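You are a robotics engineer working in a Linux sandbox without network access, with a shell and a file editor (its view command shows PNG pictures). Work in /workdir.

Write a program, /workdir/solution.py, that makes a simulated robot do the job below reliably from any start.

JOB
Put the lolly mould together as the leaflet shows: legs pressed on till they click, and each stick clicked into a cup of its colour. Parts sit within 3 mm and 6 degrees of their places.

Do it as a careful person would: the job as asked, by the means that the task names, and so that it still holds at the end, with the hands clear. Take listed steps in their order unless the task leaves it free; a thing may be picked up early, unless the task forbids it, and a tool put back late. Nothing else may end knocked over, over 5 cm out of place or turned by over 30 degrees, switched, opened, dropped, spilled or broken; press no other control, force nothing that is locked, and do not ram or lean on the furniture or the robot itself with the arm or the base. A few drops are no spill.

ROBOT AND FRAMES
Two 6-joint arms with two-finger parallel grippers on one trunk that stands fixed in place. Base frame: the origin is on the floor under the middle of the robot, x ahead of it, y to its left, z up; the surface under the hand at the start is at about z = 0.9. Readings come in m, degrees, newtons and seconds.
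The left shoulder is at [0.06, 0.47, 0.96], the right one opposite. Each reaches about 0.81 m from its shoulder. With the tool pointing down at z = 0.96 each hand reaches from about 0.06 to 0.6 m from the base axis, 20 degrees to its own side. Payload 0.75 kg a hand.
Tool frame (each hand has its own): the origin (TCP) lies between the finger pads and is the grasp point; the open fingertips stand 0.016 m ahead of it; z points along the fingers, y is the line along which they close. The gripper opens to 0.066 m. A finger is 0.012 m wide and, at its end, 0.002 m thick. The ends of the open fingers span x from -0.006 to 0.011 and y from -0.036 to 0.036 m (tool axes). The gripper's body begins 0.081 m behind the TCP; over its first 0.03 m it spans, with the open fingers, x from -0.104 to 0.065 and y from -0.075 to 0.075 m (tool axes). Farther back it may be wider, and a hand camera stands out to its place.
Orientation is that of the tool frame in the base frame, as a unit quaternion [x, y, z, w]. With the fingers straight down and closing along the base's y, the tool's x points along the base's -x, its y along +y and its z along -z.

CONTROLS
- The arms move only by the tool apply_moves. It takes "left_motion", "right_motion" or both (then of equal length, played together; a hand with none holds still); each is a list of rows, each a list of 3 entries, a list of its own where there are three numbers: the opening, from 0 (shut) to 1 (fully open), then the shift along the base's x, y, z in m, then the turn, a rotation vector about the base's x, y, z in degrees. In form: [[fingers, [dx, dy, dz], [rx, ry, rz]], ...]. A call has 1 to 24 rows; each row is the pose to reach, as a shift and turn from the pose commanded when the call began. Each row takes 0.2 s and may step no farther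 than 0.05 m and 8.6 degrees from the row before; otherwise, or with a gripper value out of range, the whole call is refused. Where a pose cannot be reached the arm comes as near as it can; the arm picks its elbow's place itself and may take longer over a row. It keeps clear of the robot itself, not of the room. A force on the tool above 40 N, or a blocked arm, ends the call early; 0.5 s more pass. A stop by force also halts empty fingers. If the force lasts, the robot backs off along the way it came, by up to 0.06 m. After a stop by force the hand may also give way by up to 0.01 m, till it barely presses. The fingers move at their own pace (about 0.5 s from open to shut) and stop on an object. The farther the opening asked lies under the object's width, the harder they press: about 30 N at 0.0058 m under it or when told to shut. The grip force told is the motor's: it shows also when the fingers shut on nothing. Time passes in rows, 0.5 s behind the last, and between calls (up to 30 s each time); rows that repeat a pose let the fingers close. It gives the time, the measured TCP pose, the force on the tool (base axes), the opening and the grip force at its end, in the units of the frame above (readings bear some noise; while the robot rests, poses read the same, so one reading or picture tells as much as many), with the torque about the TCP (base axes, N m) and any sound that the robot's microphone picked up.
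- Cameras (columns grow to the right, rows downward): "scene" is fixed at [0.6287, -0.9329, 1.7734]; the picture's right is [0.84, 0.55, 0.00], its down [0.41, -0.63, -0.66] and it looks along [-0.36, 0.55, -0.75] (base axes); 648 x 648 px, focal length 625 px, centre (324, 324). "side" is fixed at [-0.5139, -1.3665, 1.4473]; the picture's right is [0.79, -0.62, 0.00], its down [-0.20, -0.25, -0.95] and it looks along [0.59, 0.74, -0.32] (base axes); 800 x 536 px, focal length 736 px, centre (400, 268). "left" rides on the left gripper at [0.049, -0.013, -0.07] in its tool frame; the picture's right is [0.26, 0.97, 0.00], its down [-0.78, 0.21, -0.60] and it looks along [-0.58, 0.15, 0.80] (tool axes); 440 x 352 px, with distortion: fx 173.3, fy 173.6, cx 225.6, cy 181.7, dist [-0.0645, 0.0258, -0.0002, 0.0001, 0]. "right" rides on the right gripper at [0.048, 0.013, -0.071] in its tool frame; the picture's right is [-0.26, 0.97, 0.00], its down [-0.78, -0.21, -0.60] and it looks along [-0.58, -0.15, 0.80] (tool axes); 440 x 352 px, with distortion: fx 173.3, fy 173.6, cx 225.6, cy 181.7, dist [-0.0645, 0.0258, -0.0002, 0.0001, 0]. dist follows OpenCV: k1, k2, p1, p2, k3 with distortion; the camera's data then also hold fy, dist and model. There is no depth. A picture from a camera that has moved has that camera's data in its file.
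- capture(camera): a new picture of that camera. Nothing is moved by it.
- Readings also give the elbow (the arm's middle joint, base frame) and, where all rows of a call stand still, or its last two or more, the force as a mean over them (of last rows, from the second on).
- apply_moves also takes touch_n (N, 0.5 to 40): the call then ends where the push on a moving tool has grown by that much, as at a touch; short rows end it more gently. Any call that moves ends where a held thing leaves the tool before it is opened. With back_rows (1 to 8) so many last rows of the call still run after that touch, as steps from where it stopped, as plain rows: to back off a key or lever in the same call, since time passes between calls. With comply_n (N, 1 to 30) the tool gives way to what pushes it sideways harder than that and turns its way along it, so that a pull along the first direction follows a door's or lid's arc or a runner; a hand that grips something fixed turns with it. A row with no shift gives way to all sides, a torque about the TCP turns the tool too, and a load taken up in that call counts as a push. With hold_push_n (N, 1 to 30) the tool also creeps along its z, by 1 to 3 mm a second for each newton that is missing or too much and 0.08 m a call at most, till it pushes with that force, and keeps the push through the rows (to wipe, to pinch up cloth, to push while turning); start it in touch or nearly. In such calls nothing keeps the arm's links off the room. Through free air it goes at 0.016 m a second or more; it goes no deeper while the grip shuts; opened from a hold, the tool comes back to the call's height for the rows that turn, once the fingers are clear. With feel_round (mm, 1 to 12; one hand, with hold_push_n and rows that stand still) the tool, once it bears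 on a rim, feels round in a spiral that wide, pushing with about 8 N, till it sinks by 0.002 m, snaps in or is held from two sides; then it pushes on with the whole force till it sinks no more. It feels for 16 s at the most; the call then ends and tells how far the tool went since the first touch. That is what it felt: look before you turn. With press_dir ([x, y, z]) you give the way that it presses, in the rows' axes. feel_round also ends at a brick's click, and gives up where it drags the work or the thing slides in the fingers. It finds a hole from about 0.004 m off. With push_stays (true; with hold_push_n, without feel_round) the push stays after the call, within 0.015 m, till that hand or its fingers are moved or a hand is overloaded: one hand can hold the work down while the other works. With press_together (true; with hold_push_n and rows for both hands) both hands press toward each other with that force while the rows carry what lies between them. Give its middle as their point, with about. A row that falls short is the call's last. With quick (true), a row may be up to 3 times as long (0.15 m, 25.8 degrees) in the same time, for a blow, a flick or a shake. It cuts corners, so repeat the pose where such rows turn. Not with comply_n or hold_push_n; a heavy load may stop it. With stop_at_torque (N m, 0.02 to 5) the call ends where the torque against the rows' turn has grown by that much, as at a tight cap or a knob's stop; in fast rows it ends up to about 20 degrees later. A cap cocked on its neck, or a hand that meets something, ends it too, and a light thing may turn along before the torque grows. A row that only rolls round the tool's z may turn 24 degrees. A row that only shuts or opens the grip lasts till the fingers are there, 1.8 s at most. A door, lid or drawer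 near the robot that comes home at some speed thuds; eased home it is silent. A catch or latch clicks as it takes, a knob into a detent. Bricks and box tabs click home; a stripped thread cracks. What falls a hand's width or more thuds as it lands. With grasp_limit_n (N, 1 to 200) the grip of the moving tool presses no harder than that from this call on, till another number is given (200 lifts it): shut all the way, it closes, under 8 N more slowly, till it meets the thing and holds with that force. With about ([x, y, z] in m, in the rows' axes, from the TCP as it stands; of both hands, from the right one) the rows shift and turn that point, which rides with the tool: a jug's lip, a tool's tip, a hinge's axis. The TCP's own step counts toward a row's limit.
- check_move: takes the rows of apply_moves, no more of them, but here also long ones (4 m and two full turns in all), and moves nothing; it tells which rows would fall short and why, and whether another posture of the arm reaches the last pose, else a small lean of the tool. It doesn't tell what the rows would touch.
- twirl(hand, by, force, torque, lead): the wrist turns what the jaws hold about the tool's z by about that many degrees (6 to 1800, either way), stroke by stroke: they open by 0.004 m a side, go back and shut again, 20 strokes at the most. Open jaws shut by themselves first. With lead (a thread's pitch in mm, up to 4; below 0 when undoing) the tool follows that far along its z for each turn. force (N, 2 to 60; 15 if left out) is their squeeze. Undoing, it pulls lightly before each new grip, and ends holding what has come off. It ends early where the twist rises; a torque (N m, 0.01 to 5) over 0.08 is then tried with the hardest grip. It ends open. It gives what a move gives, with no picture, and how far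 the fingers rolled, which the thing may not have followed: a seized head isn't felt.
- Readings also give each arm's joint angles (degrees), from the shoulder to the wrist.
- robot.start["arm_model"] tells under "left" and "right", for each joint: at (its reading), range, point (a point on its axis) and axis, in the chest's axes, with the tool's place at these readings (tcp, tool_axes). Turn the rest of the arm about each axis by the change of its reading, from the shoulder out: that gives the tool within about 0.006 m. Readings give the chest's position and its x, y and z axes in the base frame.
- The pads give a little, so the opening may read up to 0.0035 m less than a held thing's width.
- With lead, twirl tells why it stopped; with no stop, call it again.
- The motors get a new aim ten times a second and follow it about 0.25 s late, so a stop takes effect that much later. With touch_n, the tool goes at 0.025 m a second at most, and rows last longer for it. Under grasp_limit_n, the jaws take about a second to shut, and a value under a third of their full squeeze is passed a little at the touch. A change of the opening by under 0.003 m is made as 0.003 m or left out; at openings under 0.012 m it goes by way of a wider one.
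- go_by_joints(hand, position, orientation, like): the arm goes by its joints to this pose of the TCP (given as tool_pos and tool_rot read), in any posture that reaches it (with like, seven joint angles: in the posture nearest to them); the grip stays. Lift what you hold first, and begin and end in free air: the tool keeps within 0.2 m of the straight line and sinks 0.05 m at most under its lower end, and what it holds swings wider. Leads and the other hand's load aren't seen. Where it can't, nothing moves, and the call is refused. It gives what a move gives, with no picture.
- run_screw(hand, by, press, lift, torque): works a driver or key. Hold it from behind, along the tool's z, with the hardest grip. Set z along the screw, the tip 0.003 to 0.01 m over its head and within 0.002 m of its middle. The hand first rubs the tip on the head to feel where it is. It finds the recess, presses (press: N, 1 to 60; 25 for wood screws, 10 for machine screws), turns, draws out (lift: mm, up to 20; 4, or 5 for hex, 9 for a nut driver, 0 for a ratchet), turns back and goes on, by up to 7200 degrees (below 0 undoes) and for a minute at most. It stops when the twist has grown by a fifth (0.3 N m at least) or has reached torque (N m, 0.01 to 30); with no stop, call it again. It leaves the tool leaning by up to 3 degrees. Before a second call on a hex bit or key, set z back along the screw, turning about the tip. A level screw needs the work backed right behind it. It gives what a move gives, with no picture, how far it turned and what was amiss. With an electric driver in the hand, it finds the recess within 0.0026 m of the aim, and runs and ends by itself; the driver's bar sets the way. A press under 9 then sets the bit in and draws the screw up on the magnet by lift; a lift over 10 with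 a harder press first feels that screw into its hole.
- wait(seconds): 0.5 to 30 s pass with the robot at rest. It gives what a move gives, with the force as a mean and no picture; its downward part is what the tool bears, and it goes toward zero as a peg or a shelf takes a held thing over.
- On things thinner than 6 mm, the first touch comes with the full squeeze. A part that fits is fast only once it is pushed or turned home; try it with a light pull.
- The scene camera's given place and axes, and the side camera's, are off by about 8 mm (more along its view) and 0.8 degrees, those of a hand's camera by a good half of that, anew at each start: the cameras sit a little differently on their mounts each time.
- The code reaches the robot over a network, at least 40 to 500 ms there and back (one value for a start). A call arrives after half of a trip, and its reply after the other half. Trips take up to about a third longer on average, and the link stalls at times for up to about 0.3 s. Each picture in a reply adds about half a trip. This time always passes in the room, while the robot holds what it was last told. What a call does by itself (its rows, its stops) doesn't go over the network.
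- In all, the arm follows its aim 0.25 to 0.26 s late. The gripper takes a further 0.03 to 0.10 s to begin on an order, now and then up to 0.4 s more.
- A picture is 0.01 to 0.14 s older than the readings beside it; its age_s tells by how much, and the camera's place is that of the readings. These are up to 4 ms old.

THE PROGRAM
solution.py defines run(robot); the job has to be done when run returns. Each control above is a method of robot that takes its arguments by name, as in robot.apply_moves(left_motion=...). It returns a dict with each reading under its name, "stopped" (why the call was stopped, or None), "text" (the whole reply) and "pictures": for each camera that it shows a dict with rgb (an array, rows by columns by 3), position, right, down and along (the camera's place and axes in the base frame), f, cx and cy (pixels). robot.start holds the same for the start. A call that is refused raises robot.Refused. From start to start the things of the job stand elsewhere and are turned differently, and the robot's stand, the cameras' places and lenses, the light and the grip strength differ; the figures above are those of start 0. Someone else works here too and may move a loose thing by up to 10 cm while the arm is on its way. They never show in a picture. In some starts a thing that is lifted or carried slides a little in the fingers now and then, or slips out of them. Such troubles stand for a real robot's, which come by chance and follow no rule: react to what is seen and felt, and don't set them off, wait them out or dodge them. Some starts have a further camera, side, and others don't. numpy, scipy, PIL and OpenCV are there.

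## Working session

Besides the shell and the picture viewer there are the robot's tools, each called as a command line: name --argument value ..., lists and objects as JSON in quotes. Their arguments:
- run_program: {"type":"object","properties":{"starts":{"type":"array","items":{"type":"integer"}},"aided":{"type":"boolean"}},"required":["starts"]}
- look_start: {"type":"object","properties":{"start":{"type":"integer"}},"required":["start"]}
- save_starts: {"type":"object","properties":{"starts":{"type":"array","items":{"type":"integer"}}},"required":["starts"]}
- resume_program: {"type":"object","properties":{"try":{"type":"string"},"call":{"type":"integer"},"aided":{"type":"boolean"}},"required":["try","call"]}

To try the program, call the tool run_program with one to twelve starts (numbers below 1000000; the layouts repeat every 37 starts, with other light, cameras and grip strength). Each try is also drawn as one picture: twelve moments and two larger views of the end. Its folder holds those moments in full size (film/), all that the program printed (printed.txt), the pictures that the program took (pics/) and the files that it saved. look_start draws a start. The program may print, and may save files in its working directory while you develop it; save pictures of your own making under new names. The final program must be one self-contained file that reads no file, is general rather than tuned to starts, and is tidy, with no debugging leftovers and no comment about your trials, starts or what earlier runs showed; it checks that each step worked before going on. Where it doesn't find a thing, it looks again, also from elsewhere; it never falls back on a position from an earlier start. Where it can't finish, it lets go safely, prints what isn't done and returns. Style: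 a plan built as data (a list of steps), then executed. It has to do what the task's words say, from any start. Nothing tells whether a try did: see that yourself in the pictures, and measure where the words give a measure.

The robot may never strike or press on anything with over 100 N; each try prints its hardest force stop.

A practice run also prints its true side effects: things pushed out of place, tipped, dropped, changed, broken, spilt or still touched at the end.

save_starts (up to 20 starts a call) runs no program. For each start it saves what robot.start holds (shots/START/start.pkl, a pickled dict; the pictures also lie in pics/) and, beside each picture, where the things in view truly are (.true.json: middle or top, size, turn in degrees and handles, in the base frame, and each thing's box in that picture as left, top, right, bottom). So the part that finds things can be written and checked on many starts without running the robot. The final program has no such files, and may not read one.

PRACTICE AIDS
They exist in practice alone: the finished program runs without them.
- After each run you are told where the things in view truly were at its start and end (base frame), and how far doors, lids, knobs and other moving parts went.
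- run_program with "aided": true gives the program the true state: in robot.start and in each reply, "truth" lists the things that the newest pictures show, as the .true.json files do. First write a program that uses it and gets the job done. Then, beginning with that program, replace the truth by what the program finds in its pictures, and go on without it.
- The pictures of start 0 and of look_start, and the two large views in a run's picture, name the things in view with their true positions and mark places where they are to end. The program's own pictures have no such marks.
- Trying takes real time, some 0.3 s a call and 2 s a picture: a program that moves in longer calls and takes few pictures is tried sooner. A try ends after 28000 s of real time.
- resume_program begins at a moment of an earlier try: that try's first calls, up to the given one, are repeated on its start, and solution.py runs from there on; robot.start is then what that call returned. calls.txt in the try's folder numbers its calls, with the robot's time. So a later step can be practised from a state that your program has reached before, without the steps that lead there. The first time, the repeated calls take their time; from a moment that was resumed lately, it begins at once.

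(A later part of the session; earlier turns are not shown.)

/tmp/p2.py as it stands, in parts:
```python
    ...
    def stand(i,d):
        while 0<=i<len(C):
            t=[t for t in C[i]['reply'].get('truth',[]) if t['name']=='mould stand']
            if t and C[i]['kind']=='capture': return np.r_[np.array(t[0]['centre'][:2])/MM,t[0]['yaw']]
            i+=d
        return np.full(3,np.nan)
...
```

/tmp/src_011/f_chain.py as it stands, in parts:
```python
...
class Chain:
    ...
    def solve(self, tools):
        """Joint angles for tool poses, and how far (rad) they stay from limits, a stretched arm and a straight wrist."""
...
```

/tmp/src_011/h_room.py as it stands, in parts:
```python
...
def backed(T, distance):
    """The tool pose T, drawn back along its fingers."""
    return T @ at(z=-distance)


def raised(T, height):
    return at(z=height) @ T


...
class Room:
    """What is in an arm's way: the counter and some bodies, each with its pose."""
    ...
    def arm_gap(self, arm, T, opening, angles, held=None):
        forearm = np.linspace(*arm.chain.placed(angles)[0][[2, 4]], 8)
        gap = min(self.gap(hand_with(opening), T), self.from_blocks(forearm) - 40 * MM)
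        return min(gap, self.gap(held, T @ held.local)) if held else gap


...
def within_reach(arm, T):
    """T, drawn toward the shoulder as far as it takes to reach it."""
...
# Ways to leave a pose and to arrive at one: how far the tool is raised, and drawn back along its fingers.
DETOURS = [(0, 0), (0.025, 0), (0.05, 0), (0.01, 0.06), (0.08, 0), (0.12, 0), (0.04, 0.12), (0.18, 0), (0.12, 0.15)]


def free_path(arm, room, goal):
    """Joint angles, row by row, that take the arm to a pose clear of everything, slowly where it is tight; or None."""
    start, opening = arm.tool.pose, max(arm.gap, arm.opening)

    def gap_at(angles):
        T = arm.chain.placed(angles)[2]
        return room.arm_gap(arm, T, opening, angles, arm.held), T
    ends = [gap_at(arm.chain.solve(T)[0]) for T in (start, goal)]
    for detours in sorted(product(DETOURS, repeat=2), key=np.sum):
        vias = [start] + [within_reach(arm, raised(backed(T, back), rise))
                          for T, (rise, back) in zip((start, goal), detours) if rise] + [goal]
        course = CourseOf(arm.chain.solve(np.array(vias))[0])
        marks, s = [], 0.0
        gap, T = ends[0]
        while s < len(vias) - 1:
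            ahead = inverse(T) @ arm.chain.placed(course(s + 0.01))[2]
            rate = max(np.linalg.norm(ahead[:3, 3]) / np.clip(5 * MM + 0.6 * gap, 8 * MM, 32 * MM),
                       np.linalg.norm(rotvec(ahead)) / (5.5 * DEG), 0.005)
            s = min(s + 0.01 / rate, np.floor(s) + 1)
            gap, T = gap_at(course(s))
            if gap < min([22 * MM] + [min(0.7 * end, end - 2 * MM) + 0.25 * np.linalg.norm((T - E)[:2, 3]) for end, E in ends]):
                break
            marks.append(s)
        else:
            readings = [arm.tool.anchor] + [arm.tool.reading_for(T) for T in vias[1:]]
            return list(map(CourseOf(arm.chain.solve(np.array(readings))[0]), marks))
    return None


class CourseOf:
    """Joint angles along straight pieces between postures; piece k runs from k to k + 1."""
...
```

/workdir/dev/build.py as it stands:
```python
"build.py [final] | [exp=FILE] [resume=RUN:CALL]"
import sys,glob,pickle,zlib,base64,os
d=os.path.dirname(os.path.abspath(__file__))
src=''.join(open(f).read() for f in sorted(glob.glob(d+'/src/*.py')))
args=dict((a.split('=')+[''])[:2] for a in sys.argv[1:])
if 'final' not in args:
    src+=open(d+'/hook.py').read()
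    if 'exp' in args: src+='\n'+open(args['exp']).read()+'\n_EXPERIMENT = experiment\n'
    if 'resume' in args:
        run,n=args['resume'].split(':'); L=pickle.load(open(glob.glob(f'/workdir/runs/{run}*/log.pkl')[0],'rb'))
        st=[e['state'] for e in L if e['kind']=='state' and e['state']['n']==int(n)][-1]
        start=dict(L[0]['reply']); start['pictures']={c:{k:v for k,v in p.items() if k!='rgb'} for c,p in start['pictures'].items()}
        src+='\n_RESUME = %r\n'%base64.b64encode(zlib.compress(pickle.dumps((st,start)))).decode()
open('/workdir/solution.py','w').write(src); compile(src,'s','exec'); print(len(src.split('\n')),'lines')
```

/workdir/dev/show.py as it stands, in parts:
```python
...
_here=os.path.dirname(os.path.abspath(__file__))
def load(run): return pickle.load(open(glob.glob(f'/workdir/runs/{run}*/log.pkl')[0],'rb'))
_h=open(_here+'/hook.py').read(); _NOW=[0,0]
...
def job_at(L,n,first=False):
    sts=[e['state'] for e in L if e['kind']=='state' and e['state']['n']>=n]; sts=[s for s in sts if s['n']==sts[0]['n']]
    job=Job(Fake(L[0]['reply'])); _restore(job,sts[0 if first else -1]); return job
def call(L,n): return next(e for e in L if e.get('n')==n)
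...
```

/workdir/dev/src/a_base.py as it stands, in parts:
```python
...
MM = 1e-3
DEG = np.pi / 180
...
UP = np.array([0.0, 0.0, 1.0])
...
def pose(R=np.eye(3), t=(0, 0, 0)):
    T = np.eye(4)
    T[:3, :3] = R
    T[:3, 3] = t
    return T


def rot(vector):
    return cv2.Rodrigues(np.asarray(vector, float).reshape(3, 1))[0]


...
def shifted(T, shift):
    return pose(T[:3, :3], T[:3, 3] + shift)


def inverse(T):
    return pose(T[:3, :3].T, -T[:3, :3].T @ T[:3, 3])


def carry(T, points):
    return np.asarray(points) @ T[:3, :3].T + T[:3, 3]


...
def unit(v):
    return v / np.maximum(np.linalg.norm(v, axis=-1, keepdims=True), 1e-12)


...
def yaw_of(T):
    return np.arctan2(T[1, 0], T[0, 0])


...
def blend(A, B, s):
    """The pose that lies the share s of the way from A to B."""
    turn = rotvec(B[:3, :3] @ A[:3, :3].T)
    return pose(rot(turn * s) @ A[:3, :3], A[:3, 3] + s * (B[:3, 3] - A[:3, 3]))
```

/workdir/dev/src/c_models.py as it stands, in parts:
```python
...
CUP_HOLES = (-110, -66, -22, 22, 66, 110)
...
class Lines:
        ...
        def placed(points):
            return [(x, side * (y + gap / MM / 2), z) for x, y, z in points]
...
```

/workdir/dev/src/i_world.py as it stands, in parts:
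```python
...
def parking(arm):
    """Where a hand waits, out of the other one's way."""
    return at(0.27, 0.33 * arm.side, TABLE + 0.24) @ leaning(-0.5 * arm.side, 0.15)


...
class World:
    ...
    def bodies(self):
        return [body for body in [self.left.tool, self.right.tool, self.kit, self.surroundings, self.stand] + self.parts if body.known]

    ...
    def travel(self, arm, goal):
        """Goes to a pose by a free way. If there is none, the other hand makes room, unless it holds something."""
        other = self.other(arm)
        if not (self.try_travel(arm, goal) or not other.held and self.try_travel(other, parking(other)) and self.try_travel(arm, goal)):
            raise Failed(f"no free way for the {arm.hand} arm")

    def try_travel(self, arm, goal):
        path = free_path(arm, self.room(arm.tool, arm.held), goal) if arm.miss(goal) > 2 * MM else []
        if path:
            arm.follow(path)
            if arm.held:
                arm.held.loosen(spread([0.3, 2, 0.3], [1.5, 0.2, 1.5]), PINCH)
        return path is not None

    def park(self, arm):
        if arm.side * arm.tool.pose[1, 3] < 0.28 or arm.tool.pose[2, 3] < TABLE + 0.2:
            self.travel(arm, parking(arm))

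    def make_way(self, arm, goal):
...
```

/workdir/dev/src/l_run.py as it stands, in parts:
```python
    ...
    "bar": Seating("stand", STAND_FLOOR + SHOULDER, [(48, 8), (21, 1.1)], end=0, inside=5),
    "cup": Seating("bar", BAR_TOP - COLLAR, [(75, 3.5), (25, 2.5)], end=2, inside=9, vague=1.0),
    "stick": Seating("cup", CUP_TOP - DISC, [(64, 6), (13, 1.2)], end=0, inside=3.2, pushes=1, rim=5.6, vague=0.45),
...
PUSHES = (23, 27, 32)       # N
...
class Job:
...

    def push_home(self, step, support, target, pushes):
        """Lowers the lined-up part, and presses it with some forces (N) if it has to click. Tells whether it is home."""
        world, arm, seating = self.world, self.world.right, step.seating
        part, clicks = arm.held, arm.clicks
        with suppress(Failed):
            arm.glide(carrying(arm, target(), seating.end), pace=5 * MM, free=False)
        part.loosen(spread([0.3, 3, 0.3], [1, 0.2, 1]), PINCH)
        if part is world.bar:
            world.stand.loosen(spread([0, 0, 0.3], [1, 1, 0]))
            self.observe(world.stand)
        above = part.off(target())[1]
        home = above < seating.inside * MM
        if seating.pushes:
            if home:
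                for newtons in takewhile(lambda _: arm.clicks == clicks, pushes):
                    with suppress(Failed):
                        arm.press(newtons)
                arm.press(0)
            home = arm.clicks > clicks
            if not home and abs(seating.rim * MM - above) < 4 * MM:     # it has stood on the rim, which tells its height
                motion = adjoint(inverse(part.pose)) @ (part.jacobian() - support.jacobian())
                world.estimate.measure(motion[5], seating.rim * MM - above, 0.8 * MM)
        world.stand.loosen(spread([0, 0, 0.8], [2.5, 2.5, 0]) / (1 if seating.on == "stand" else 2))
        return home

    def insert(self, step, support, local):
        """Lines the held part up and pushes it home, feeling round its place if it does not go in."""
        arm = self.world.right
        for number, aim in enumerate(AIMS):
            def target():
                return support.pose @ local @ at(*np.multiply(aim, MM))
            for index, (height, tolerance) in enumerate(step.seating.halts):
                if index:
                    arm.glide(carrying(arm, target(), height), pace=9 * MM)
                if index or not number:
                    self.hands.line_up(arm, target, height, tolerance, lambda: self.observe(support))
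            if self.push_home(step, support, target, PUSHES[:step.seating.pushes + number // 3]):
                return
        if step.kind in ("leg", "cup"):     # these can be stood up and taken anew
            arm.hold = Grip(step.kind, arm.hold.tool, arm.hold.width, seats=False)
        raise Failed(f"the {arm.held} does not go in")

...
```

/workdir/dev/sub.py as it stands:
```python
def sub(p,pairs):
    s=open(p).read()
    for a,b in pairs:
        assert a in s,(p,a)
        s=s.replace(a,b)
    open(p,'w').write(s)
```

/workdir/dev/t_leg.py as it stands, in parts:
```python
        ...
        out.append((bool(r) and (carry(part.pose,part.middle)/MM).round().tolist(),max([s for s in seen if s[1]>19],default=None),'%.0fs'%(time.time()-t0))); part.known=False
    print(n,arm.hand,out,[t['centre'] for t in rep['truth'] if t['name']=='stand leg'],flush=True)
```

```bash
cd /workdir/dev; cat > t_d47.py <<'E'
from show import *
import lib
L=load('016_start47'); job=job_at(L,352,True); W=job.world; a=W.left
for arm in W.arms: print(arm.hand,(arm.tool.pose[:3,3]/MM).round(),arm.tool.pose[:3,2].round(2),arm.tool.pose[:3,0].round(2),arm.gap,arm.opening)
p=W.right.held; print('stick',(p.pose[:3,3]/MM).round(),p.pose[:3,2].round(2))
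a.angles=a.chain.solve(a.tool.anchor)[0]; print(a.angles/DEG, a.chain.solve(a.tool.anchor)[1]/DEG)
room=W.room(a.tool); op=max(a.gap,a.opening)
def who(T):
    ang=a.chain.solve(T)[0]; T=a.chain.placed(ang)[2]
    return sorted(((round(Room([(b,b.pose),(W.surroundings,W.surroundings.pose)]).arm_gap(a,T,op,ang)/MM,1),str(b)) for b in W.bodies() if b is not a.tool))[:3], round(a.chain.solve(T)[1]/DEG)
print(who(a.tool.pose),who(parking(a)))
for rise,back in DETOURS:
    V=within_reach(a,raised(backed(a.tool.pose,back),rise)); print(rise,back,(V[:3,3]/MM).round(),[who(blend(a.tool.pose,V,s))[0][0] for s in (.25,.5,.75,1)],[who(blend(V,parking(a),s))[0][0] for s in (.1,.2,.3,.5)])
print(free_path(a,room,parking(a)) is not None)
E
python3 t_d47.py
```

```text
left [ 275.  -13. 1023.] [0.94 0.2  0.29] [ 0.26  0.16 -0.95] 0.0205 0.0204
right [ 346.   -4. 1092.] [-0.02  0.48 -0.88] [-0.58 -0.72 -0.38] 0.0135 0
stick [ 317.   -0. 1005.] [ 0.32 -0.02  0.95]
[ 86.346  48.933  70.862 -98.646 105.914 113.849] 20.085704766418267
([(np.float64(18.5), 'bar'), (np.float64(18.5), 'kit'), (np.float64(18.5), 'pink cup')], 20) ([(np.float64(151.5), 'tool'), (np.float64(202.6), 'kit'), (np.float64(217.2), 'bar')], 29)
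0 0 [ 275.  -13. 1023.] [(np.float64(18.5), 'bar'), (np.float64(18.5), 'bar'), (np.float64(18.5), 'bar'), (np.float64(18.5), 'bar')] [(np.float64(26.4), 'yellow stick'), (np.float64(41.9), 'yellow stick'), (np.float64(50.6), 'tool'), (np.float64(82.1), 'tool')]
0.025 0 [ 275.  -13. 1048.] [(np.float64(23.0), 'yellow stick'), (np.float64(24.5), 'yellow stick'), (np.float64(25.6), 'yellow stick'), (np.float64(27.7), 'yellow stick')] [(np.float64(22.8), 'yellow stick'), (np.float64(44.2), 'yellow stick'), (np.float64(54.4), 'tool'), (np.float64(84.8), 'tool')]
0.05 0 [ 275.  -13. 1073.] [(np.float64(24.5), 'yellow stick'), (np.float64(27.7), 'yellow stick'), (np.float64(24.2), 'yellow stick'), (np.float64(19.8), 'yellow stick')] [(np.float64(22.1), 'yellow stick'), (np.float64(49.5), 'yellow stick'), (np.float64(58.1), 'tool'), (np.float64(78.8), 'tool')]
0.01 0.06 [ 219.  -25. 1016.] [(np.float64(16.7), 'bar'), (np.float64(14.9), 'bar'), (np.float64(13.1), 'bar'), (np.float64(11.2), 'bar')] [(np.float64(45.0), 'bar'), (np.float64(72.9), 'bar'), (np.float64(79.7), 'tool'), (np.float64(71.2), 'tool')]
0.08 0 [ 275.  -13. 1103.] [(np.float64(25.2), 'yellow stick'), (np.float64(23.3), 'yellow stick'), (np.float64(25.3), 'yellow stick'), (np.float64(20.5), 'tool')] [(np.float64(30.6), 'tool'), (np.float64(47.3), 'tool'), (np.float64(52.7), 'tool'), (np.float64(71.2), 'tool')]
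0.12 0 [ 275.  -13. 1143.] [(np.float64(26.8), 'yellow stick'), (np.float64(25.3), 'yellow stick'), (np.float64(15.2), 'tool'), (np.float64(13.9), 'tool')] [(np.float64(21.1), 'tool'), (np.float64(36.7), 'tool'), (np.float64(51.7), 'tool'), (np.float64(65.8), 'tool')]
0.04 0.12 [ 163.  -37. 1029.] [(np.float64(19.9), 'bar'), (np.float64(21.2), 'bar'), (np.float64(22.6), 'bar'), (np.float64(24.0), 'bar')] [(np.float64(56.4), 'bar'), (np.float64(83.1), 'bar'), (np.float64(98.9), 'tool'), (np.float64(114.9), 'tool')]
0.18 0 [ 275.  -13. 1203.] [(np.float64(21.6), 'yellow stick'), (np.float64(15.2), 'tool'), (np.float64(6.5), 'tool'), (np.float64(-12.3), 'tool')] [(np.float64(3.1), 'tool'), (np.float64(19.2), 'tool'), (np.float64(39.3), 'tool'), (np.float64(71.1), 'tool')]
0.12 0.15 [ 135.  -43. 1100.] [(np.float64(37.7), 'bar'), (np.float64(56.9), 'bar'), (np.float64(71.1), 'tool'), (np.float64(95.4), 'bar')] [(np.float64(79.4), 'tool'), (np.float64(78.8), 'tool'), (np.float64(91.2), 'tool'), (np.float64(113.7), 'tool')]
False
```

```bash
cd /workdir/dev; cat src/f_chain.py; cat >> t_d47.py <<'E'
print('---')
goal=parking(a); start=a.tool.pose
print(a.chain.solve(goal)[0]/DEG)
for rise,back in DETOURS:
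    vias=[start]+([within_reach(a,raised(backed(start,back),rise))] if rise else [])+[goal]
    Q=a.chain.solve(np.array(vias))[0]; c=CourseOf(Q); out=[]
    for s in np.arange(0,len(vias)-1,.1):
        T=a.chain.placed(c(s))[2]; out.append(round(room.arm_gap(a,T,op,c(s))/MM))
    print(rise,back,(Q[-2]/DEG).round(),out)
E
python3 t_d47.py | sed -n '/---/,$p'
```

```text
# ---------------------------------------------------------------- the arm's joints

class Chain:
    """The six joints of one arm: waist, shoulder, elbow and a wrist whose three axes meet."""
    JOINTS = [0, 1, 3, 4, 5, 6]

    def __init__(self, model, chest):
        self.limits = np.array(model["range"])[self.JOINTS] * DEG
        self.points = carry(chest, np.array(model["point"])[self.JOINTS])
        self.axes = unit(np.array(model["axis"])[self.JOINTS] @ chest[:3, :3].T)
        self.tool = chest @ pose(Rotation.from_matrix(np.array(model["tool_axes"]).T).as_matrix(), model["tcp"])
        self.points, self.axes, self.tool = self.placed(-np.array(model["at"])[self.JOINTS] * DEG)
        self.shoulder, elbow, wrist = self.points[[1, 2, 4]]
        self.wrist_in_tool = carry(inverse(self.tool), wrist)
        self.ahead = unit(np.cross(self.axes[1], UP))
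        self.lengths = [np.linalg.norm(link) for link in (elbow - self.shoulder, wrist - elbow)]
        self.slopes = [np.arctan2(link[2], link @ self.ahead) for link in (elbow - self.shoulder, wrist - elbow)]

    def placed(self, angles):
        """The joints' points and axes, and the tool's pose, at these angles."""
        T, points, axes = np.eye(4), [], []
        for point, axis, angle in zip(self.points, self.axes, angles):
            points.append(carry(T, point))
            axes.append(T[:3, :3] @ axis)
            R = rot(axis * angle)
            T = T @ pose(R, point - R @ point)
        return np.array(points), np.array(axes), T @ self.tool

    def twists(self, angles):
        """The tool's motion about the base frame's origin for each joint (columns)."""
        points, axes, _ = self.placed(angles)
        return np.vstack([axes.T, np.cross(points, axes).T])

    def load(self, angles):
        """The torques (N m) that the arm's own weight puts on its joints."""
        points, axes, tool = self.placed(angles)
        weights = [(5.4, points[2], 2), (3.1, points[4], 3), (6.2, carry(tool, [0, 0, -0.12]), 6)]
        return sum(newtons * np.cross(axes, point - points)[:, 2] * (np.arange(6) < borne_by) for newtons, point, borne_by in weights)

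    def solve(self, tools):
        """Joint angles for tool poses, and how far (rad) they stay from limits, a stretched arm and a straight wrist."""
        wrist = tools[..., :3, :3] @ self.wrist_in_tool + tools[..., :3, 3] - self.shoulder
        heading = np.arctan2(np.cross(self.ahead, wrist)[..., 2], wrist @ self.ahead)
        span = np.linalg.norm(wrist, axis=-1)
        upper, fore = self.lengths
        cosine = (span ** 2 - upper ** 2 - fore ** 2) / (2 * upper * fore)
        bend = np.arccos(cosine.clip(-1, 1))
        slope = np.arcsin(wrist[..., 2] / span) + np.arctan2(fore * np.sin(bend), upper + fore * np.cos(bend))
        shoulder, pitch = self.slopes[0] - slope, self.slopes[1] - slope + bend
        undone = turns(self.axes[1], -pitch) @ turns(UP, -heading)
        basis = np.array([self.axes[3], self.axes[4], np.cross(self.axes[3], self.axes[4])])
        M = basis @ undone @ tools[..., :3, :3] @ self.tool[:3, :3].T @ basis.T
        angles = np.stack([heading * self.axes[0, 2], shoulder, pitch - shoulder, np.arctan2(M[..., 1, 0], -M[..., 2, 0]),
                           np.arccos(M[..., 0, 0].clip(-1, 1)), np.arctan2(M[..., 0, 1], M[..., 0, 2])], -1)
        margin = np.minimum(angles - self.limits[:, 0], self.limits[:, 1] - angles).min(-1)
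        stretch = np.where(cosine < 1, bend - 20 * DEG, 1 - cosine - 20 * DEG)
        return angles, np.minimum.reduce([margin, stretch, angles[..., 4] - 10 * DEG])
---
[ 34.32  -23.809  98.554  -0.848  96.74    5.457]
0 0 [  87.   48.   71. -100.  106.  111.] [19, 8, 2, 0, 13, 29, 62, 96, 116, 130]
0.025 0 [  87.   46.   71. -101.  105.  108.] [19, 21, 23, 23, 22, 25, 27, 26, 25, 25, 28, 4, -3, 5, 15, 35, 65, 98, 116, 131]
0.05 0 [  87.   43.   70. -102.  105.  105.] [19, 23, 22, 27, 25, 28, 27, 25, 23, 22, 20, 8, -13, 6, 18, 42, 69, 100, 119, 131]
0.01 0.06 [ 93.  52.  67. -98. 111. 108.] [19, 18, 17, 16, 16, 15, 14, 13, 13, 12, 11, 28, 17, -2, 16, 21, 50, 84, 110, 126]
0.08 0 [  87.   41.   69. -103.  104.  101.] [19, 23, 27, 27, 26, 24, 21, 22, 29, 25, 21, 15, -11, 5, 22, 47, 73, 102, 121, 132]
0.12 0 [  87.   38.   65. -104.  103.   95.] [19, 24, 27, 26, 21, 25, 27, 20, 11, 12, 14, 6, -4, 8, 31, 52, 75, 103, 125, 133]
0.04 0.12 [ 99.  54.  59. -98. 115. 102.] [19, 19, 19, 20, 21, 21, 22, 22, 23, 23, 24, 64, 33, -13, -3, 20, 39, 76, 103, 124]
0.18 0 [  87.   36.   58. -106.  100.   85.] [19, 27, 26, 21, 29, 17, 8, 12, -2, -15, -12, -10, -14, 5, 34, 53, 78, 109, 128, 134]
0.12 0.15 [ 101.   51.   50. -103.  116.   89.] [19, 26, 33, 40, 48, 55, 59, 63, 74, 87, 95, 54, 34, -5, 5, 19, 46, 80, 106, 127]
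```

```bash
cd /workdir/dev; python3 - <<'E'
from sub import sub
sub('src/h_room.py',[('''def free_path(arm, room, goal):''','''def ways(arm, start, goal):
    """Lists of poses that lead to a goal: the plain ones first, then some that pass a pose drawn by lot."""
    def halves(detours):
        return [[T] + [within_reach(arm, raised(backed(T, back), rise))] * bool(rise) for T, (rise, back) in zip((start, goal), detours)]
    plain = sorted(product(DETOURS, repeat=2), key=np.sum)
    for first, last in map(halves, plain):
        yield first + last[::-1]
    for first, last in map(halves, LOTS.choice(plain, 400)):
        T = blend(first[-1], last[-1], LOTS.uniform(0.1, 0.9)) @ pose(rot(LOTS.normal(0, 15 * DEG, 3)))
        T = shifted(T, LOTS.normal(0.04 * UP, 0.05))
        if T[0, 3] > 0.15 and arm.chain.solve(T)[1] > 0:
            yield first + [T] + last[::-1]


def free_path(arm, room, goal):'''),
('''    for detours in sorted(product(DETOURS, repeat=2), key=np.sum):
        vias = [start] + [within_reach(arm, raised(backed(T, back), rise))
                          for T, (rise, back) in zip((start, goal), detours) if rise] + [goal]
''','''    for vias in ways(arm, start, goal):
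'''),
('''(0.18, 0), (0.12, 0.15)]
''','''(0.18, 0), (0.12, 0.15)]
LOTS = np.random.default_rng(0)
''')])
sub('src/i_world.py',[('''            self.travel(arm, parking(arm))
''','''            self.try_travel(arm, parking(arm))
''')])
sub('src/l_run.py',[("end=2, inside=9, vague=1.0","end=2, inside=17, vague=1.0")])
E
cat > /tmp/t.py <<'E'
import sys; sys.path.insert(0,'/workdir/dev')
from show import *
L=load('016_start47'); job=job_at(L,352,True); W=job.world; a=W.left; room=W.room(a.tool)
for _ in range(4):
    t=time.time(); p=free_path(a,room,parking(a)); print(p and len(p),round(time.time()-t,1), p and min(round(room.arm_gap(a,a.chain.placed(q)[2],.02,q)/MM) for q in p))
def rel(run,name,sup,lo,hi):
    for e in load(run):
        if e['kind']=='capture' and lo<=e['n']<=hi:
            T=e['reply']['truth']; print(e['n'],[(t['name'],t['centre'],t['tilt']) for t in T if name(t)])
E
python3 /tmp/t.py; f=../runs/016_start69/trace.txt; n=$(grep -n "SEAT pink stick at -110" $f | head -1 | cut -d: -f1); sed -n "$n,$((n+45))p" $f | grep -v glide| cut -c1-200;  f=../runs/016_start53/trace.txt; n=$(grep -n "SEAT leg at -146" $f | head -1 | cut -d: -f1); sed -n "$n,$((n+55))p" $f | grep -v glide| cut -c1-200
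```

```text
30 2.4 17
30 2.3 25
56 2.5 25
35 2.3 25
 266   612 SEAT pink stick at -110 mm
 268   615    watch r kit 0.98/186/0.8 bar 1.00/30/0.6 stand 0.00/9/0.0! stick 0.84/127/0.9 cup 1.00/13/0.5 err [-3.4 -0.7  2.5] [ -0.3 -11.   -2.3]  held [ 0.3 -2.8 -0.4] [-1.1  0.3 -1.2]
 268   615    off 3.7 up 64.0 tilt 2.4 [ 3.6  0.9 64. ]
 270   619    watch r kit 0.99/206/1.0 bar 0.86/65/1.0 stand 0.00/10/0.0! stick 0.73/88/0.6 cup 0.85/27/2.7 err [-3.2 -0.5  3.1] [ -0.6 -11.7  -1.7]  held [ 0.3 -2.7 -0.4] [-1.   0.3 -1.1]
 270   619    off 0.9 up 10.7 tilt 0.8 [-0.5  0.7 10.7]
 271   622    off 0.9 up 3.4 tilt 0.1 [-0.2  0.9  3.4]
 271   622   PUSHED stick False
 273   623    watch r kit 0.98/207/1.1 bar 0.84/64/0.6 stand 0.00/10/0.0! stick 0.78/86/1.7 cup 0.92/26/2.3 err [-3.1 -0.8  3.2] [ -1.3 -12.5  -2.2]  held [ 0.3 -2.9 -0.4] [-1.   0.3 -0.7]
 273   623    off 0.3 up 13.2 tilt 0.1 [ 0.3  0.1 13.2]
 274   627    off 1.3 up 3.6 tilt 0.4 [0.4 1.2 3.6]
 274   627   PUSHED stick False
 276   628    watch r kit 0.98/205/0.3 bar 0.80/65/0.4 stand 0.00/10/0.0! stick 0.82/86/1.4 cup 0.80/24/1.1 err [-3.1 -0.8  3.2] [ -1.5 -12.4  -2.4]  held [ 0.3 -2.9 -0.4] [-1.   0.2 -0.7]
 276   628    off 1.0 up 13.5 tilt 0.2 [-0.4  0.9 13.5]
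 277   631    off 2.0 up 4.5 tilt 0.7 [1.9 0.7 4.5]
 277   631   PUSHED stick False
 279   632    watch r kit 0.98/203/0.4 bar 0.88/65/0.7 stand 0.00/11/0.0! stick 0.80/86/1.1 cup 0.82/28/1.3 err [-3.  -0.7  3.3] [ -1.3 -12.8  -1.9]  held [ 0.3 -2.7 -0.3] [-1.1  0.3 -0.4]
 279   632    off 2.7 up 11.7 tilt 0.1 [ 2.4 -1.2 11.7]
 280   635    off 2.6 up 11.1 tilt 0.7 [-2.5  0.6 11.1]
 281   637    off 0.3 up 14.4 tilt 0.1 [ 0.2 -0.2 14.4]
 282   638    off 1.8 up 5.5 tilt 0.5 [ 1.8 -0.2  5.5]
 282   638   PUSHED stick False
 284   640    watch r kit 0.99/204/0.4 bar 0.81/68/0.7 stand 0.00/11/0.0! stick 0.76/87/0.5 cup 0.75/23/0.9 err [-3.  -0.7  3.2] [ -1.2 -12.6  -2.4]  held [ 0.2 -3.1 -0.2] [-1.   0.3 -0.5]
 284   640    off 1.4 up 11.2 tilt 0.5 [ 1.2 -0.6 11.2]
 285   642    off 0.7 up 16.3 tilt 0.3 [ 0.4 -0.5 16.3]
 286   644    off 1.4 up 1.0 tilt 0.2 [1.3 0.4 1. ]
 287   646    REPLY None ['heard: snap']
 287   646    press (23,) F [ 2.7  1.1 19.7] pos [ 524.2  -20.3 1044.1]
 288   648    press (0,) F [3.1 2.4 1.4] pos [ 524.   -19.4 1045. ]
 288   648   PUSHED stick True
 289   649    grip r gap 29.4 F [ 0.7  0.4 -1.2]
 290   651 FETCH teal stick at 110 mm real 1415
 290   651  take left teal stick lean 60 w 39 [518.6 242.2 903.6]
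  51   120 SEAT leg at -146 mm
  53   124    watch r stand 0.92/209/1.3 kit 0.86/29/1.3 leg 0.80/79/0.6 err [-0.5 -5.9 -1.9] [-6.4  8.3 -7.8]  held [ 0.5 -0.  -0.3] [-0.1 -0.1  0.6]
  53   124    off 1.1 up 40.2 tilt 0.7 [ 0.   1.1 40.2]
  55   127    watch r stand 0.92/206/0.9 kit 0.85/26/0.8 leg 0.78/78/1.2 err [-0.6 -5.9 -2.3] [-5.8  9.2 -7.7]  held [ 0.4  0.5 -0.2] [-0.4 -0.3  0.9]
  55   127    off 1.3 up 18.3 tilt 0.7 [-0.8  1.  18.3]
  56   129    off 3.4 up 14.5 tilt 0.9 [-1.8 -2.9 14.5]
  57   130    off 0.4 up 18.5 tilt 0.4 [ 0.4 -0.1 18.5]
  58   132    off 3.1 up 13.0 tilt 0.5 [ 1.8  2.4 13. ]
  58   132   PUSHED leg False
  60   133    watch r stand 0.90/219/1.0 kit 0.85/26/0.6 leg 0.82/76/0.4 err [-0.8 -6.1 -2.3] [-6.   9.8 -8.6]  held [ 0.4  1.2 -0.3] [-0.6 -0.3  1. ]
  60   133    off 2.0 up 14.4 tilt 0.7 [-1.8 -0.8 14.4]
  61   135    off 1.7 up 22.8 tilt 0.5 [ 0.7  1.5 22.8]
  62   137    off 0.9 up 21.3 tilt 0.2 [-0.8  0.3 21.3]
  63   138    off 3.8 up 13.5 tilt 0.7 [ 3.1  2.2 13.5]
  63   138   PUSHED leg False
  65   139    watch r stand 0.91/217/1.0 kit 0.88/26/0.7 leg 0.82/78/0.3 err [-1.1 -6.  -2.3] [-5.8 10.  -8.4]  held [ 0.4  2.  -0.3] [-0.7 -0.4  1. ]
  65   139    off 1.4 up 16.4 tilt 1.2 [-1.2 -0.8 16.4]
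  66   142    off 1.6 up 20.9 tilt 0.0 [ 0.4 -1.5 20.9]
  67   143    off 0.6 up 20.1 tilt 0.2 [-0.   0.5 20.1]
  68   145    off 4.1 up 12.9 tilt 1.0 [ 3.3  2.3 12.9]
  68   145   PUSHED leg False
  70   146    watch r stand 0.91/213/0.5 kit 0.92/25/0.7 leg 0.78/77/0.9 err [-1.  -6.  -2.3] [-5.8  9.7 -8.6]  held [ 0.5  3.6 -0.4] [-1.3 -0.5  1.3]
  70   146    off 3.0 up 18.6 tilt 1.8 [-3.   0.  18.6]
  71   148    off 2.2 up 20.4 tilt 0.4 [ 1.5  1.5 20.4]
  72   150    off 0.6 up 18.8 tilt 0.2 [-0.4  0.4 18.8]
  73   151    off 2.5 up 13.1 tilt 0.6 [ 0.7  2.4 13.1]
  73   151   PUSHED leg False
  75   152    watch r stand 0.89/214/0.3 kit 0.89/27/0.3 leg 0.86/74/0.3 err [-1.3 -5.9 -2.4] [-6.  10.3 -9.4]  held [ 0.3  4.6 -0.2] [-2.  -0.7  2.2]
  75   152    off 1.5 up 15.4 tilt 1.0 [-0.8 -1.3 15.4]
  76   155    off 1.2 up 20.3 tilt 0.6 [-0.7  1.  20.3]
  77   156    off 1.9 up 21.8 tilt 0.5 [ 1.8  0.4 21.8]
  78   157    off 1.2 up 18.5 tilt 0.3 [ 0.7 -1.  18.5]
  79   159    off 2.3 up 13.1 tilt 0.7 [ 2.3  0.6 13.1]
  79   159   PUSHED leg False
```

```bash
cd /workdir/dev; cat > t_rel.py <<'E'
"t_rel.py RUN n... : the held part's lower end against its seat, truly and as estimated"
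from show import *
L=load(sys.argv[1])
for n in map(int,sys.argv[2:]):
    e=call(L,n); T=e['reply']['truth']; job=job_at(L,n,True); W=job.world; p=W.right.held
    mid=carry(p.pose,[0,0,{'leg':.049,'stick':.0475,'cup':.039}[p.kind]])
    tp=min((t for t in T if p.kind in t['name'].split()[-1]),key=lambda t:np.linalg.norm(t['centre']-mid))
    if p.kind=='stick':
        c=min((q for q in W.seated if q.kind=='cup'),key=lambda q:np.linalg.norm((q.pose-p.pose)[:2,3])); cm=carry(c.pose,[0,0,.039])
        tc=min((t for t in T if t['name']=='lolly cup'),key=lambda t:np.linalg.norm(t['centre']-cm))['centre']
    else:
        ts=[t for t in T if t['name']=='mould stand'][0]; x=round(carry(inverse(W.stand.pose),mid)[0]/MM/2)*2*MM
        yaw=ts['yaw']*DEG; yaw+=np.pi*(np.cos(yaw-yaw_of(W.stand.pose))<0)
        tc=np.array(ts['centre'])+x*np.array([np.cos(yaw),np.sin(yaw),0]); cm=carry(W.stand.pose,[x,0,.0085])
    print(n,'true',((np.array(tp['centre'])-tc)/MM).round(1),'tilt',tp['tilt'],'est',((mid-cm)/MM).round(1),'tilt %.1f'%np.degrees(np.arccos(p.pose[2,2])),'heading',unit(W.right.tool.pose[:2,2]).round(2),'lean %.0f'%np.degrees(np.arccos(-W.right.tool.pose[2,2])))
E
python3 t_rel.py 016_start69 268 270 273 276 279 284; python3 t_rel.py 016_start53 53 55 60 65 70 75;  f=../runs/016_start53/trace.txt; n=$(grep -n "SEAT leg at -146" $f | head -1 | cut -d: -f1); sed -n "$n,$((n+22))p" $f | grep glide| cut -c1-200; sed -n "$((n+56)),$((n+72))p" $f | cut -c1-200
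```

```text
268 true [  3.   0. 100.] tilt 1 est [ 2.  -0.5 98.1] tilt 2.6 heading [0.68 0.73] lean 50
270 true [-1.  1. 46.] tilt 2 est [-0.4  0.9 44.8] tilt 0.2 heading [0.68 0.73] lean 47
273 true [-1. -1. 48.] tilt 1 est [-0.1 -0.2 47.3] tilt 0.8 heading [0.68 0.74] lean 48
276 true [-2.  0. 49.] tilt 1 est [-1.9 -0.9 47.5] tilt 0.9 heading [0.67 0.74] lean 48
279 true [ 3.  1. 47.] tilt 1 est [ 3.2 -0.2 45.8] tilt 0.9 heading [0.69 0.73] lean 48
284 true [-1.  1. 47.] tilt 1 est [-0.9  0.1 45.2] tilt 1.4 heading [0.68 0.73] lean 48
53 true [ 0.  2. 85.] tilt 1 est [-0.6  0.9 83.7] tilt 0.7 heading [ 0.97 -0.24] lean 33
55 true [ 0.  2. 63.] tilt 1 est [-0.3  0.7 61.8] tilt 0.7 heading [ 0.97 -0.25] lean 32
60 true [ 0.  0. 59.] tilt 1 est [-1.2 -0.8 57.9] tilt 0.7 heading [ 0.96 -0.27] lean 32
65 true [-1.  1. 61.] tilt 1 est [-1.9 -0.6 59.9] tilt 1.2 heading [ 0.97 -0.26] lean 33
70 true [-0.5  1.  63. ] tilt 1 est [ 0.3 -0.7 62.1] tilt 1.9 heading [ 0.97 -0.26] lean 34
75 true [-1.5  2.  60. ] tilt 1 est [ 0.5  0.2 58.9] tilt 1.0 heading [ 0.96 -0.27] lean 36
  54   127    glide r miss [-0.1  0.6 -0.6] [0.1 0.2 0.3] F [0.8 2.  2.5]
  56   129    glide r miss [-1.  -1.9 -4.5] [-0.7  0.6 -0.4] F [-3.3 -6.7 -0.8]
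  57   130    glide r miss [ 0.   0.3 -0.5] [-0.3 -0.3  0.2] F [-0.2  0.8 -4.1]
  58   132    glide r miss [1.2 2.1 6. ] [ 0.3 -0.4  0.1] F [2.  4.5 9.7]
  59   133    glide r miss [-0.9 -0.7 -5.1] [-0.2  0.2 -0.6] F [-1.9 -2.1 -3.5]
  61   135    glide r miss [0.5 0.8 3.8] [ 0.5 -0.1  0.3] F [-0.7 -0.1 -3.8]
  62   137    glide r miss [-1.1  0.2  2.3] [ 0.1 -0.2 -0.1] F [-3.  -2.8  0.3]
  63   138    glide r miss [2.1 2.  6.5] [ 0.1 -0.7  0.8] F [1.4 3.8 9.8]
  81   160    watch r stand 0.86/217/0.7 kit 0.93/27/0.2 leg 0.77/73/0.5 err [-1.4 -6.  -2.4] [-6.  10.7 -9.4]  held [ 0.3  5.8 -0.2] [-2.  -0.7  2. ]
  81   160    off 4.3 up 13.2 tilt 1.3 [-3.   3.1 13.2]
  82   162    glide r miss [-0.3 -0.5  2. ] [0.2 0.1 0.1] F [6.9 9.6 0.2]
  82   162    off 0.5 up 21.0 tilt 0.3 [-0.5 -0.2 21. ]
  83   164    glide r miss [-0.2  0.  -0.5] [ 0.1 -0.1  0.4] F [ 0.  -0.9  2.1]
  83   164    off 0.2 up 6.5 tilt 0.2 [-0.   0.2  6.5]
  84   165    REPLY None ['heard: snap']
  84   165    press (23,) F [ 3.1  5.5 18.2] pos [ 414.  -106.8  970.8]
  85   167    press (0,) F [ 0.  -2.3 -1.6] pos [ 413.6 -107.4  971.2]
  85   167   PUSHED leg True
  86   168    grip r gap 32.4 F [3.1 4.5 0.8]
  87   170    glide r miss [-0.6 -1.4  1. ] [-0.  -0.1  0.2] F [-0.5 -0.4 -3.1]
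  87   170 FETCH bar at 0 mm real 386
  87   170  take left bar lean 12 w 35 [358.9 167.  914.4]
  89   173    watch l bar 1.00/202/0.3 kit 0.92/118/1.2 err [ 1.  -1.1 -0.3] [-2.9 -6.3 -0.8] 
  90   176    glide l miss [ 0.4 -0.4 -0.9] [-0.2 -0.1  0.2] F [ 0.2 -1.4  2.6]
  91   177    grip l gap 33.5 F [-0.2 -0.5  3.9]
```

```bash
cd /workdir/dev; python3 - <<'E'
from sub import sub
sub('src/l_run.py',[('''    def push_home(self, step, support, target, pushes):
        """Lowers the lined-up part, and presses it with some forces (N) if it has to click. Tells whether it is home."""''','''    def push_home(self, step, support, target, misses):
        """Lowers the lined-up part and presses it if it has to click, more readily after misses. Tells whether it is home."""'''),
("        home = above < seating.inside * MM\n","        home = above < (seating.inside + 0.4 * misses * bool(seating.pushes)) * MM\n"),
("arm.clicks == clicks, pushes):","arm.clicks == clicks, PUSHES[:seating.pushes + misses // 3]):"),
("self.push_home(step, support, target, PUSHES[:step.seating.pushes + number // 3])","self.push_home(step, support, target, number)")])
E
cat chaos.py; grep -h "FAILED\|thud" ../runs/0{09,10,11,12,16}*/trace.txt | sed 's/^ *[0-9]* *[0-9]* *//; s/pink \|yellow \|teal //' | sort | uniq -c | sort -rn; grep -l "thud\|left the tool" ../runs/*/trace.txt
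```

```text
# development only: self-made mishaps, to practise the recoveries
_TABLE = {
 (333,189): {('leg',-146):('drop','left'), ('cup',-66):('drop','right'), ('cup',66):('stand',(-.03,.03,.22)), ('stick',-110):('drop','left'), ('stick',-22):('part',(.0,-.07))},
 (356,120): {('leg',146):('stand',(-.03,.05,-.2)), ('cup',-110):('part',(0.,-.08)), ('cup',-22):('drop','left'), ('stick',-66):('drop','right'), ('stick',22):('stand',(.03,-.05,.15))},
 (356,170): {('leg',-146):('drop','right'), ('bar',0):('stand',(-.03,-.05,.15)), ('cup',22):('slide','right'), ('stick',22):('drop','right'), ('cup',-66):('part',(.05,.05))},
 (293,128): {('bar',0):('drop','left'), ('cup',-110):('drop','right'), ('stick',-110):('slide','left'), ('stick',66):('drop','left'), ('leg',146):('part',(.0,.06))},
}
def experiment(robot):
    b = [t['centre'] for t in robot.start['truth'] if t['name'] == 'holder bar'][0]
    plan = dict(min(_TABLE.items(), key=lambda kv: np.hypot(kv[0][0] - b[0] * 1000, kv[0][1] - b[1] * 1000))[1]); now = [None]
    def pending(what): 
        e = plan.get(now[0]); return e[1] if e and e[0] == what else None
    _wrap(Job, 'perform', lambda self, step: now.__setitem__(0, (step.kind, step.x)))
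    def seat(self, step):
        d = pending('stand')
        if d:
            del plan[now[0]]; s = self.world.stand; s.anchor = shifted(s.anchor, [d[0], d[1], 0]) @ at(yaw=d[2]); _say('!! CHAOS    stand belief moved', d)
    _wrap(Job, 'seat', seat)
    choose = Job.choose
    def choose2(self, step):
        d = pending('part')
        if d:
            del plan[now[0]]; p = choose(self, step)[0].part; T = shifted(p.pose, [d[0], d[1], 0]); p.put(None, T, spread(1, 2)); _say('!! CHAOS    part belief moved', p)
        return choose(self, step)
    Job.choose = choose2
    follow = Arm.follow
    def follow2(self, path, free=True):
        what = 'drop' if pending('drop') == self.hand else 'slide' if pending('slide') == self.hand else None
        if what and self.held and len(path) > 7:
            del plan[now[0]]; k = len(path) // 3; follow(self, path[:k], free); _say('!! CHAOS    ' + what, self.held, self.held.pose[:3, 3] / MM)
            if what == 'slide': self.held.anchor = pose(t=PINCH + [.004, 0, .004]) @ pose(rot([0, 14 * DEG, 0])) @ pose(t=-PINCH) @ self.held.anchor
            else:
                row = lambda g: [g, [0, 0, 0], [0, 0, 0]]
                self.robot.apply_moves(**{self.hand + '_motion': [row(min(1, self.gap / FULL_GAP + .45))] * 4 + [row(0)] * 4})
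            path = path[k:]
        follow(self, path, free)
    Arm.follow = follow2
    _real_run(robot)
     23 !! FAILED no stick could be taken
     15 !! FAILED no free way for the left arm
     13 !! FAILED the stick is not where it was
      9 !! FAILED no cup could be taken
      8 !! FAILED the stand was not found
      6 !! FAILED a part has slipped out of the fingers
      5 !! FAILED the stand is not where it was
      4 !! FAILED the cup is not where it was
      3 REPLY None ['heard: thud']
      3 !! FAILED the cup has slid in the fingers
      2 !! FAILED the stick has slid in the fingers
      2 !! FAILED the cup is not seen in the fingers
      2 !! FAILED the bar is not seen in the fingers
      2 !! FAILED no leg could be taken
      2 !! FAILED no free way for the right arm
      1 REPLY None ['heard: thud, thud, thud, thud']
      1 REPLY None ['heard: thud, thud']
      1 !! FAILED the stick does not go in
      1 !! FAILED the right arm stopped: stopped in row 24 (right hand): the force on the tool passed its limit at 42 N (the readings are from after the stop); the commanded pose is now the measured one
      1 !! FAILED the right arm stopped: stopped in row 1 (right hand): the force on the tool passed its limit at 40 N (the readings are from after the stop); the commanded pose is now the measured one
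      1 !! FAILED the leg is not where it was
      1 !! FAILED the leg is not seen in the fingers
      1 !! FAILED the leg has slid in the fingers
      1 !! FAILED the left arm stopped: stopped in row 6 (left hand): the held thing left the tool; the commanded pose is now the measured one
      1 !! FAILED the fingers missed the stick
      1 !! FAILED the cup does not go in
      1 !! FAILED a pose is out of the left arm's reach
      1 !! FAILED a move was refused: row 6 steps farther than a row can; nothing moved
      1 !! FAILED a move was refused: row 5 steps farther than a row can; nothing moved
      1 !! FAILED a move was refused: row 1 steps farther than a row can; nothing moved
../runs/007_start5/trace.txt
../runs/010_start50/trace.txt
../runs/010_start58/trace.txt
../runs/010_start59/trace.txt
../runs/010_start70/trace.txt
../runs/011_start75/trace.txt
```

```bash
cd /workdir/dev; ls ../runs/016_start47 ../runs/016_start47/film; python3 - <<'E'
from show import *
import glob
out=[]
for d in sorted(glob.glob('/workdir/runs/016*')+glob.glob('/workdir/runs/011*')):
    L=pickle.load(open(d+'/log.pkl','rb')); last={}
    for e in L[::-1]:
        T=e.get('reply',{}).get('truth')
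        if not T: continue
        bar=[t for t in T if t['name']=='holder bar']; cups=[t for t in T if t['name']=='lolly cup' and abs(t['centre'][2]-.971)<.002]
        if bar and len(cups)==6:
            b=bar[0]; P=np.array([c['centre'][:2] for c in cups])-b['centre'][:2]; P=P[np.argsort(-P[:,1])]/MM
            legs=[t['centre'][:2] for t in T if t['name']=='stand leg']
            yaw=b['yaw']*DEG
            if len(legs)==2: v=np.subtract(*sorted(legs,key=lambda l:l[1])); yaw=np.arctan2(v[1],v[0])
            elif len(legs)==1:
                v=np.subtract(legs[0],b['centre'][:2]); v*=-np.sign(v[1]); yaw=np.arctan2(v[1],v[0])
            u=np.array([np.cos(yaw),np.sin(yaw)]); u*=-np.sign(u[1]); w=np.array([-u[1],u[0]])
            print(d[-7:],len(legs),'along',(P@u-CUP_HOLES).round(1),'across',(P@w).round(1),'tilt',[c['tilt'] for c in cups]); break
E
```

```text
../runs/016_start47:
calls.txt
film
film.png
log.pkl
pics
printed.txt
solution.py
trace.txt

../runs/016_start47/film:
00_0s.png
01_43s.png
02_71s.png
03_106s.png
04_151s.png
05_219s.png
06_275s.png
07_381s.png
08_533s.png
09_708s.png
10_787s.png
11_887s.png
start45 2 along [ 0.8 -1.1 -0.  -1.  -0.8 -0.8] across [ 0.3 -0.1  0.3 -1.2  1.2  0.7] tilt [0, 0, 0, 0, 0, 0]
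start47 2 along [-1.3 -0.2 -1.   0.  -0.9 -0.6] across [-0.4  0.  -0.7  0.7  0.9 -1.8] tilt [0, 0, 0, 0, 0, 0]
start52 2 along [-1. -1.  0. -1. -1. -1.] across [ 1.6  0.8 -1.1  0.1  0.2 -1.6] tilt [0, 0, 0, 0, 0, 0]
start53 2 along [-1. -1. -0. -1. -1. -1.] across [ 0.5  1.1  0.7  0.3  0.9 -0.5] tilt [0, 0, 0, 0, 0, 0]
start54 2 along [ 0.9 -1.1 -0.1  0.  -0.9 -0.9] across [-0.6  0.6  0.9  0.1 -0.7  0.6] tilt [0, 0, 0, 0, 0, 0]
start56 2 along [-1.  0.  1.  0. -1.  0.] across [-0.5  0.9  0.3  0.7  0.1  0.5] tilt [0, 0, 0, 0, 0, 0]
start61 2 along [-0.  0.  0. -1. -0. -1.] across [ 0.5 -0.9 -0.3 -0.7  0.9  1.5] tilt [0, 0, 0, 0, 0, 0]
start64 2 along [-0.3 -0.1 -0.1  1.1 -0.9  1.3] across [-1.6 -0.2 -0.7  0.7 -0.8  1.5] tilt [0, 0, 0, 0, 0, 0]
start65 2 along [-1.2 -1.1 -1.1 -1.  -0.9 -0.8] across [-0.2 -0.4  1.5  1.4  1.2  1.1] tilt [0, 0, 0, 0, 0, 0]
start68 2 along [ 1.  1.  0. -0.  1.  1.] across [-0.5  0.1 -0.3  1.3 -1.1  0.5] tilt [0, 0, 0, 0, 0, 0]
start69 2 along [-1.1 -1.1  0.  -0.9 -0.9 -0.9] across [-0.6 -0.9  1.7  1.3  1.   0.6] tilt [0, 0, 0, 0, 0, 0]
start72 2 along [ 0.9  0.9 -0.1  0.  -1.   0. ] across [ 1.6  1.   1.3 -0.3  1.   1.4] tilt [0, 0, 0, 0, 0, 0]
```

```bash
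cd /workdir/dev; python3 build.py; python3 mock.py 10 2>&1 | tail -3
```

```text
2155 lines
10 cpu 78 calls 247 pics 76 robot 555 s []
```

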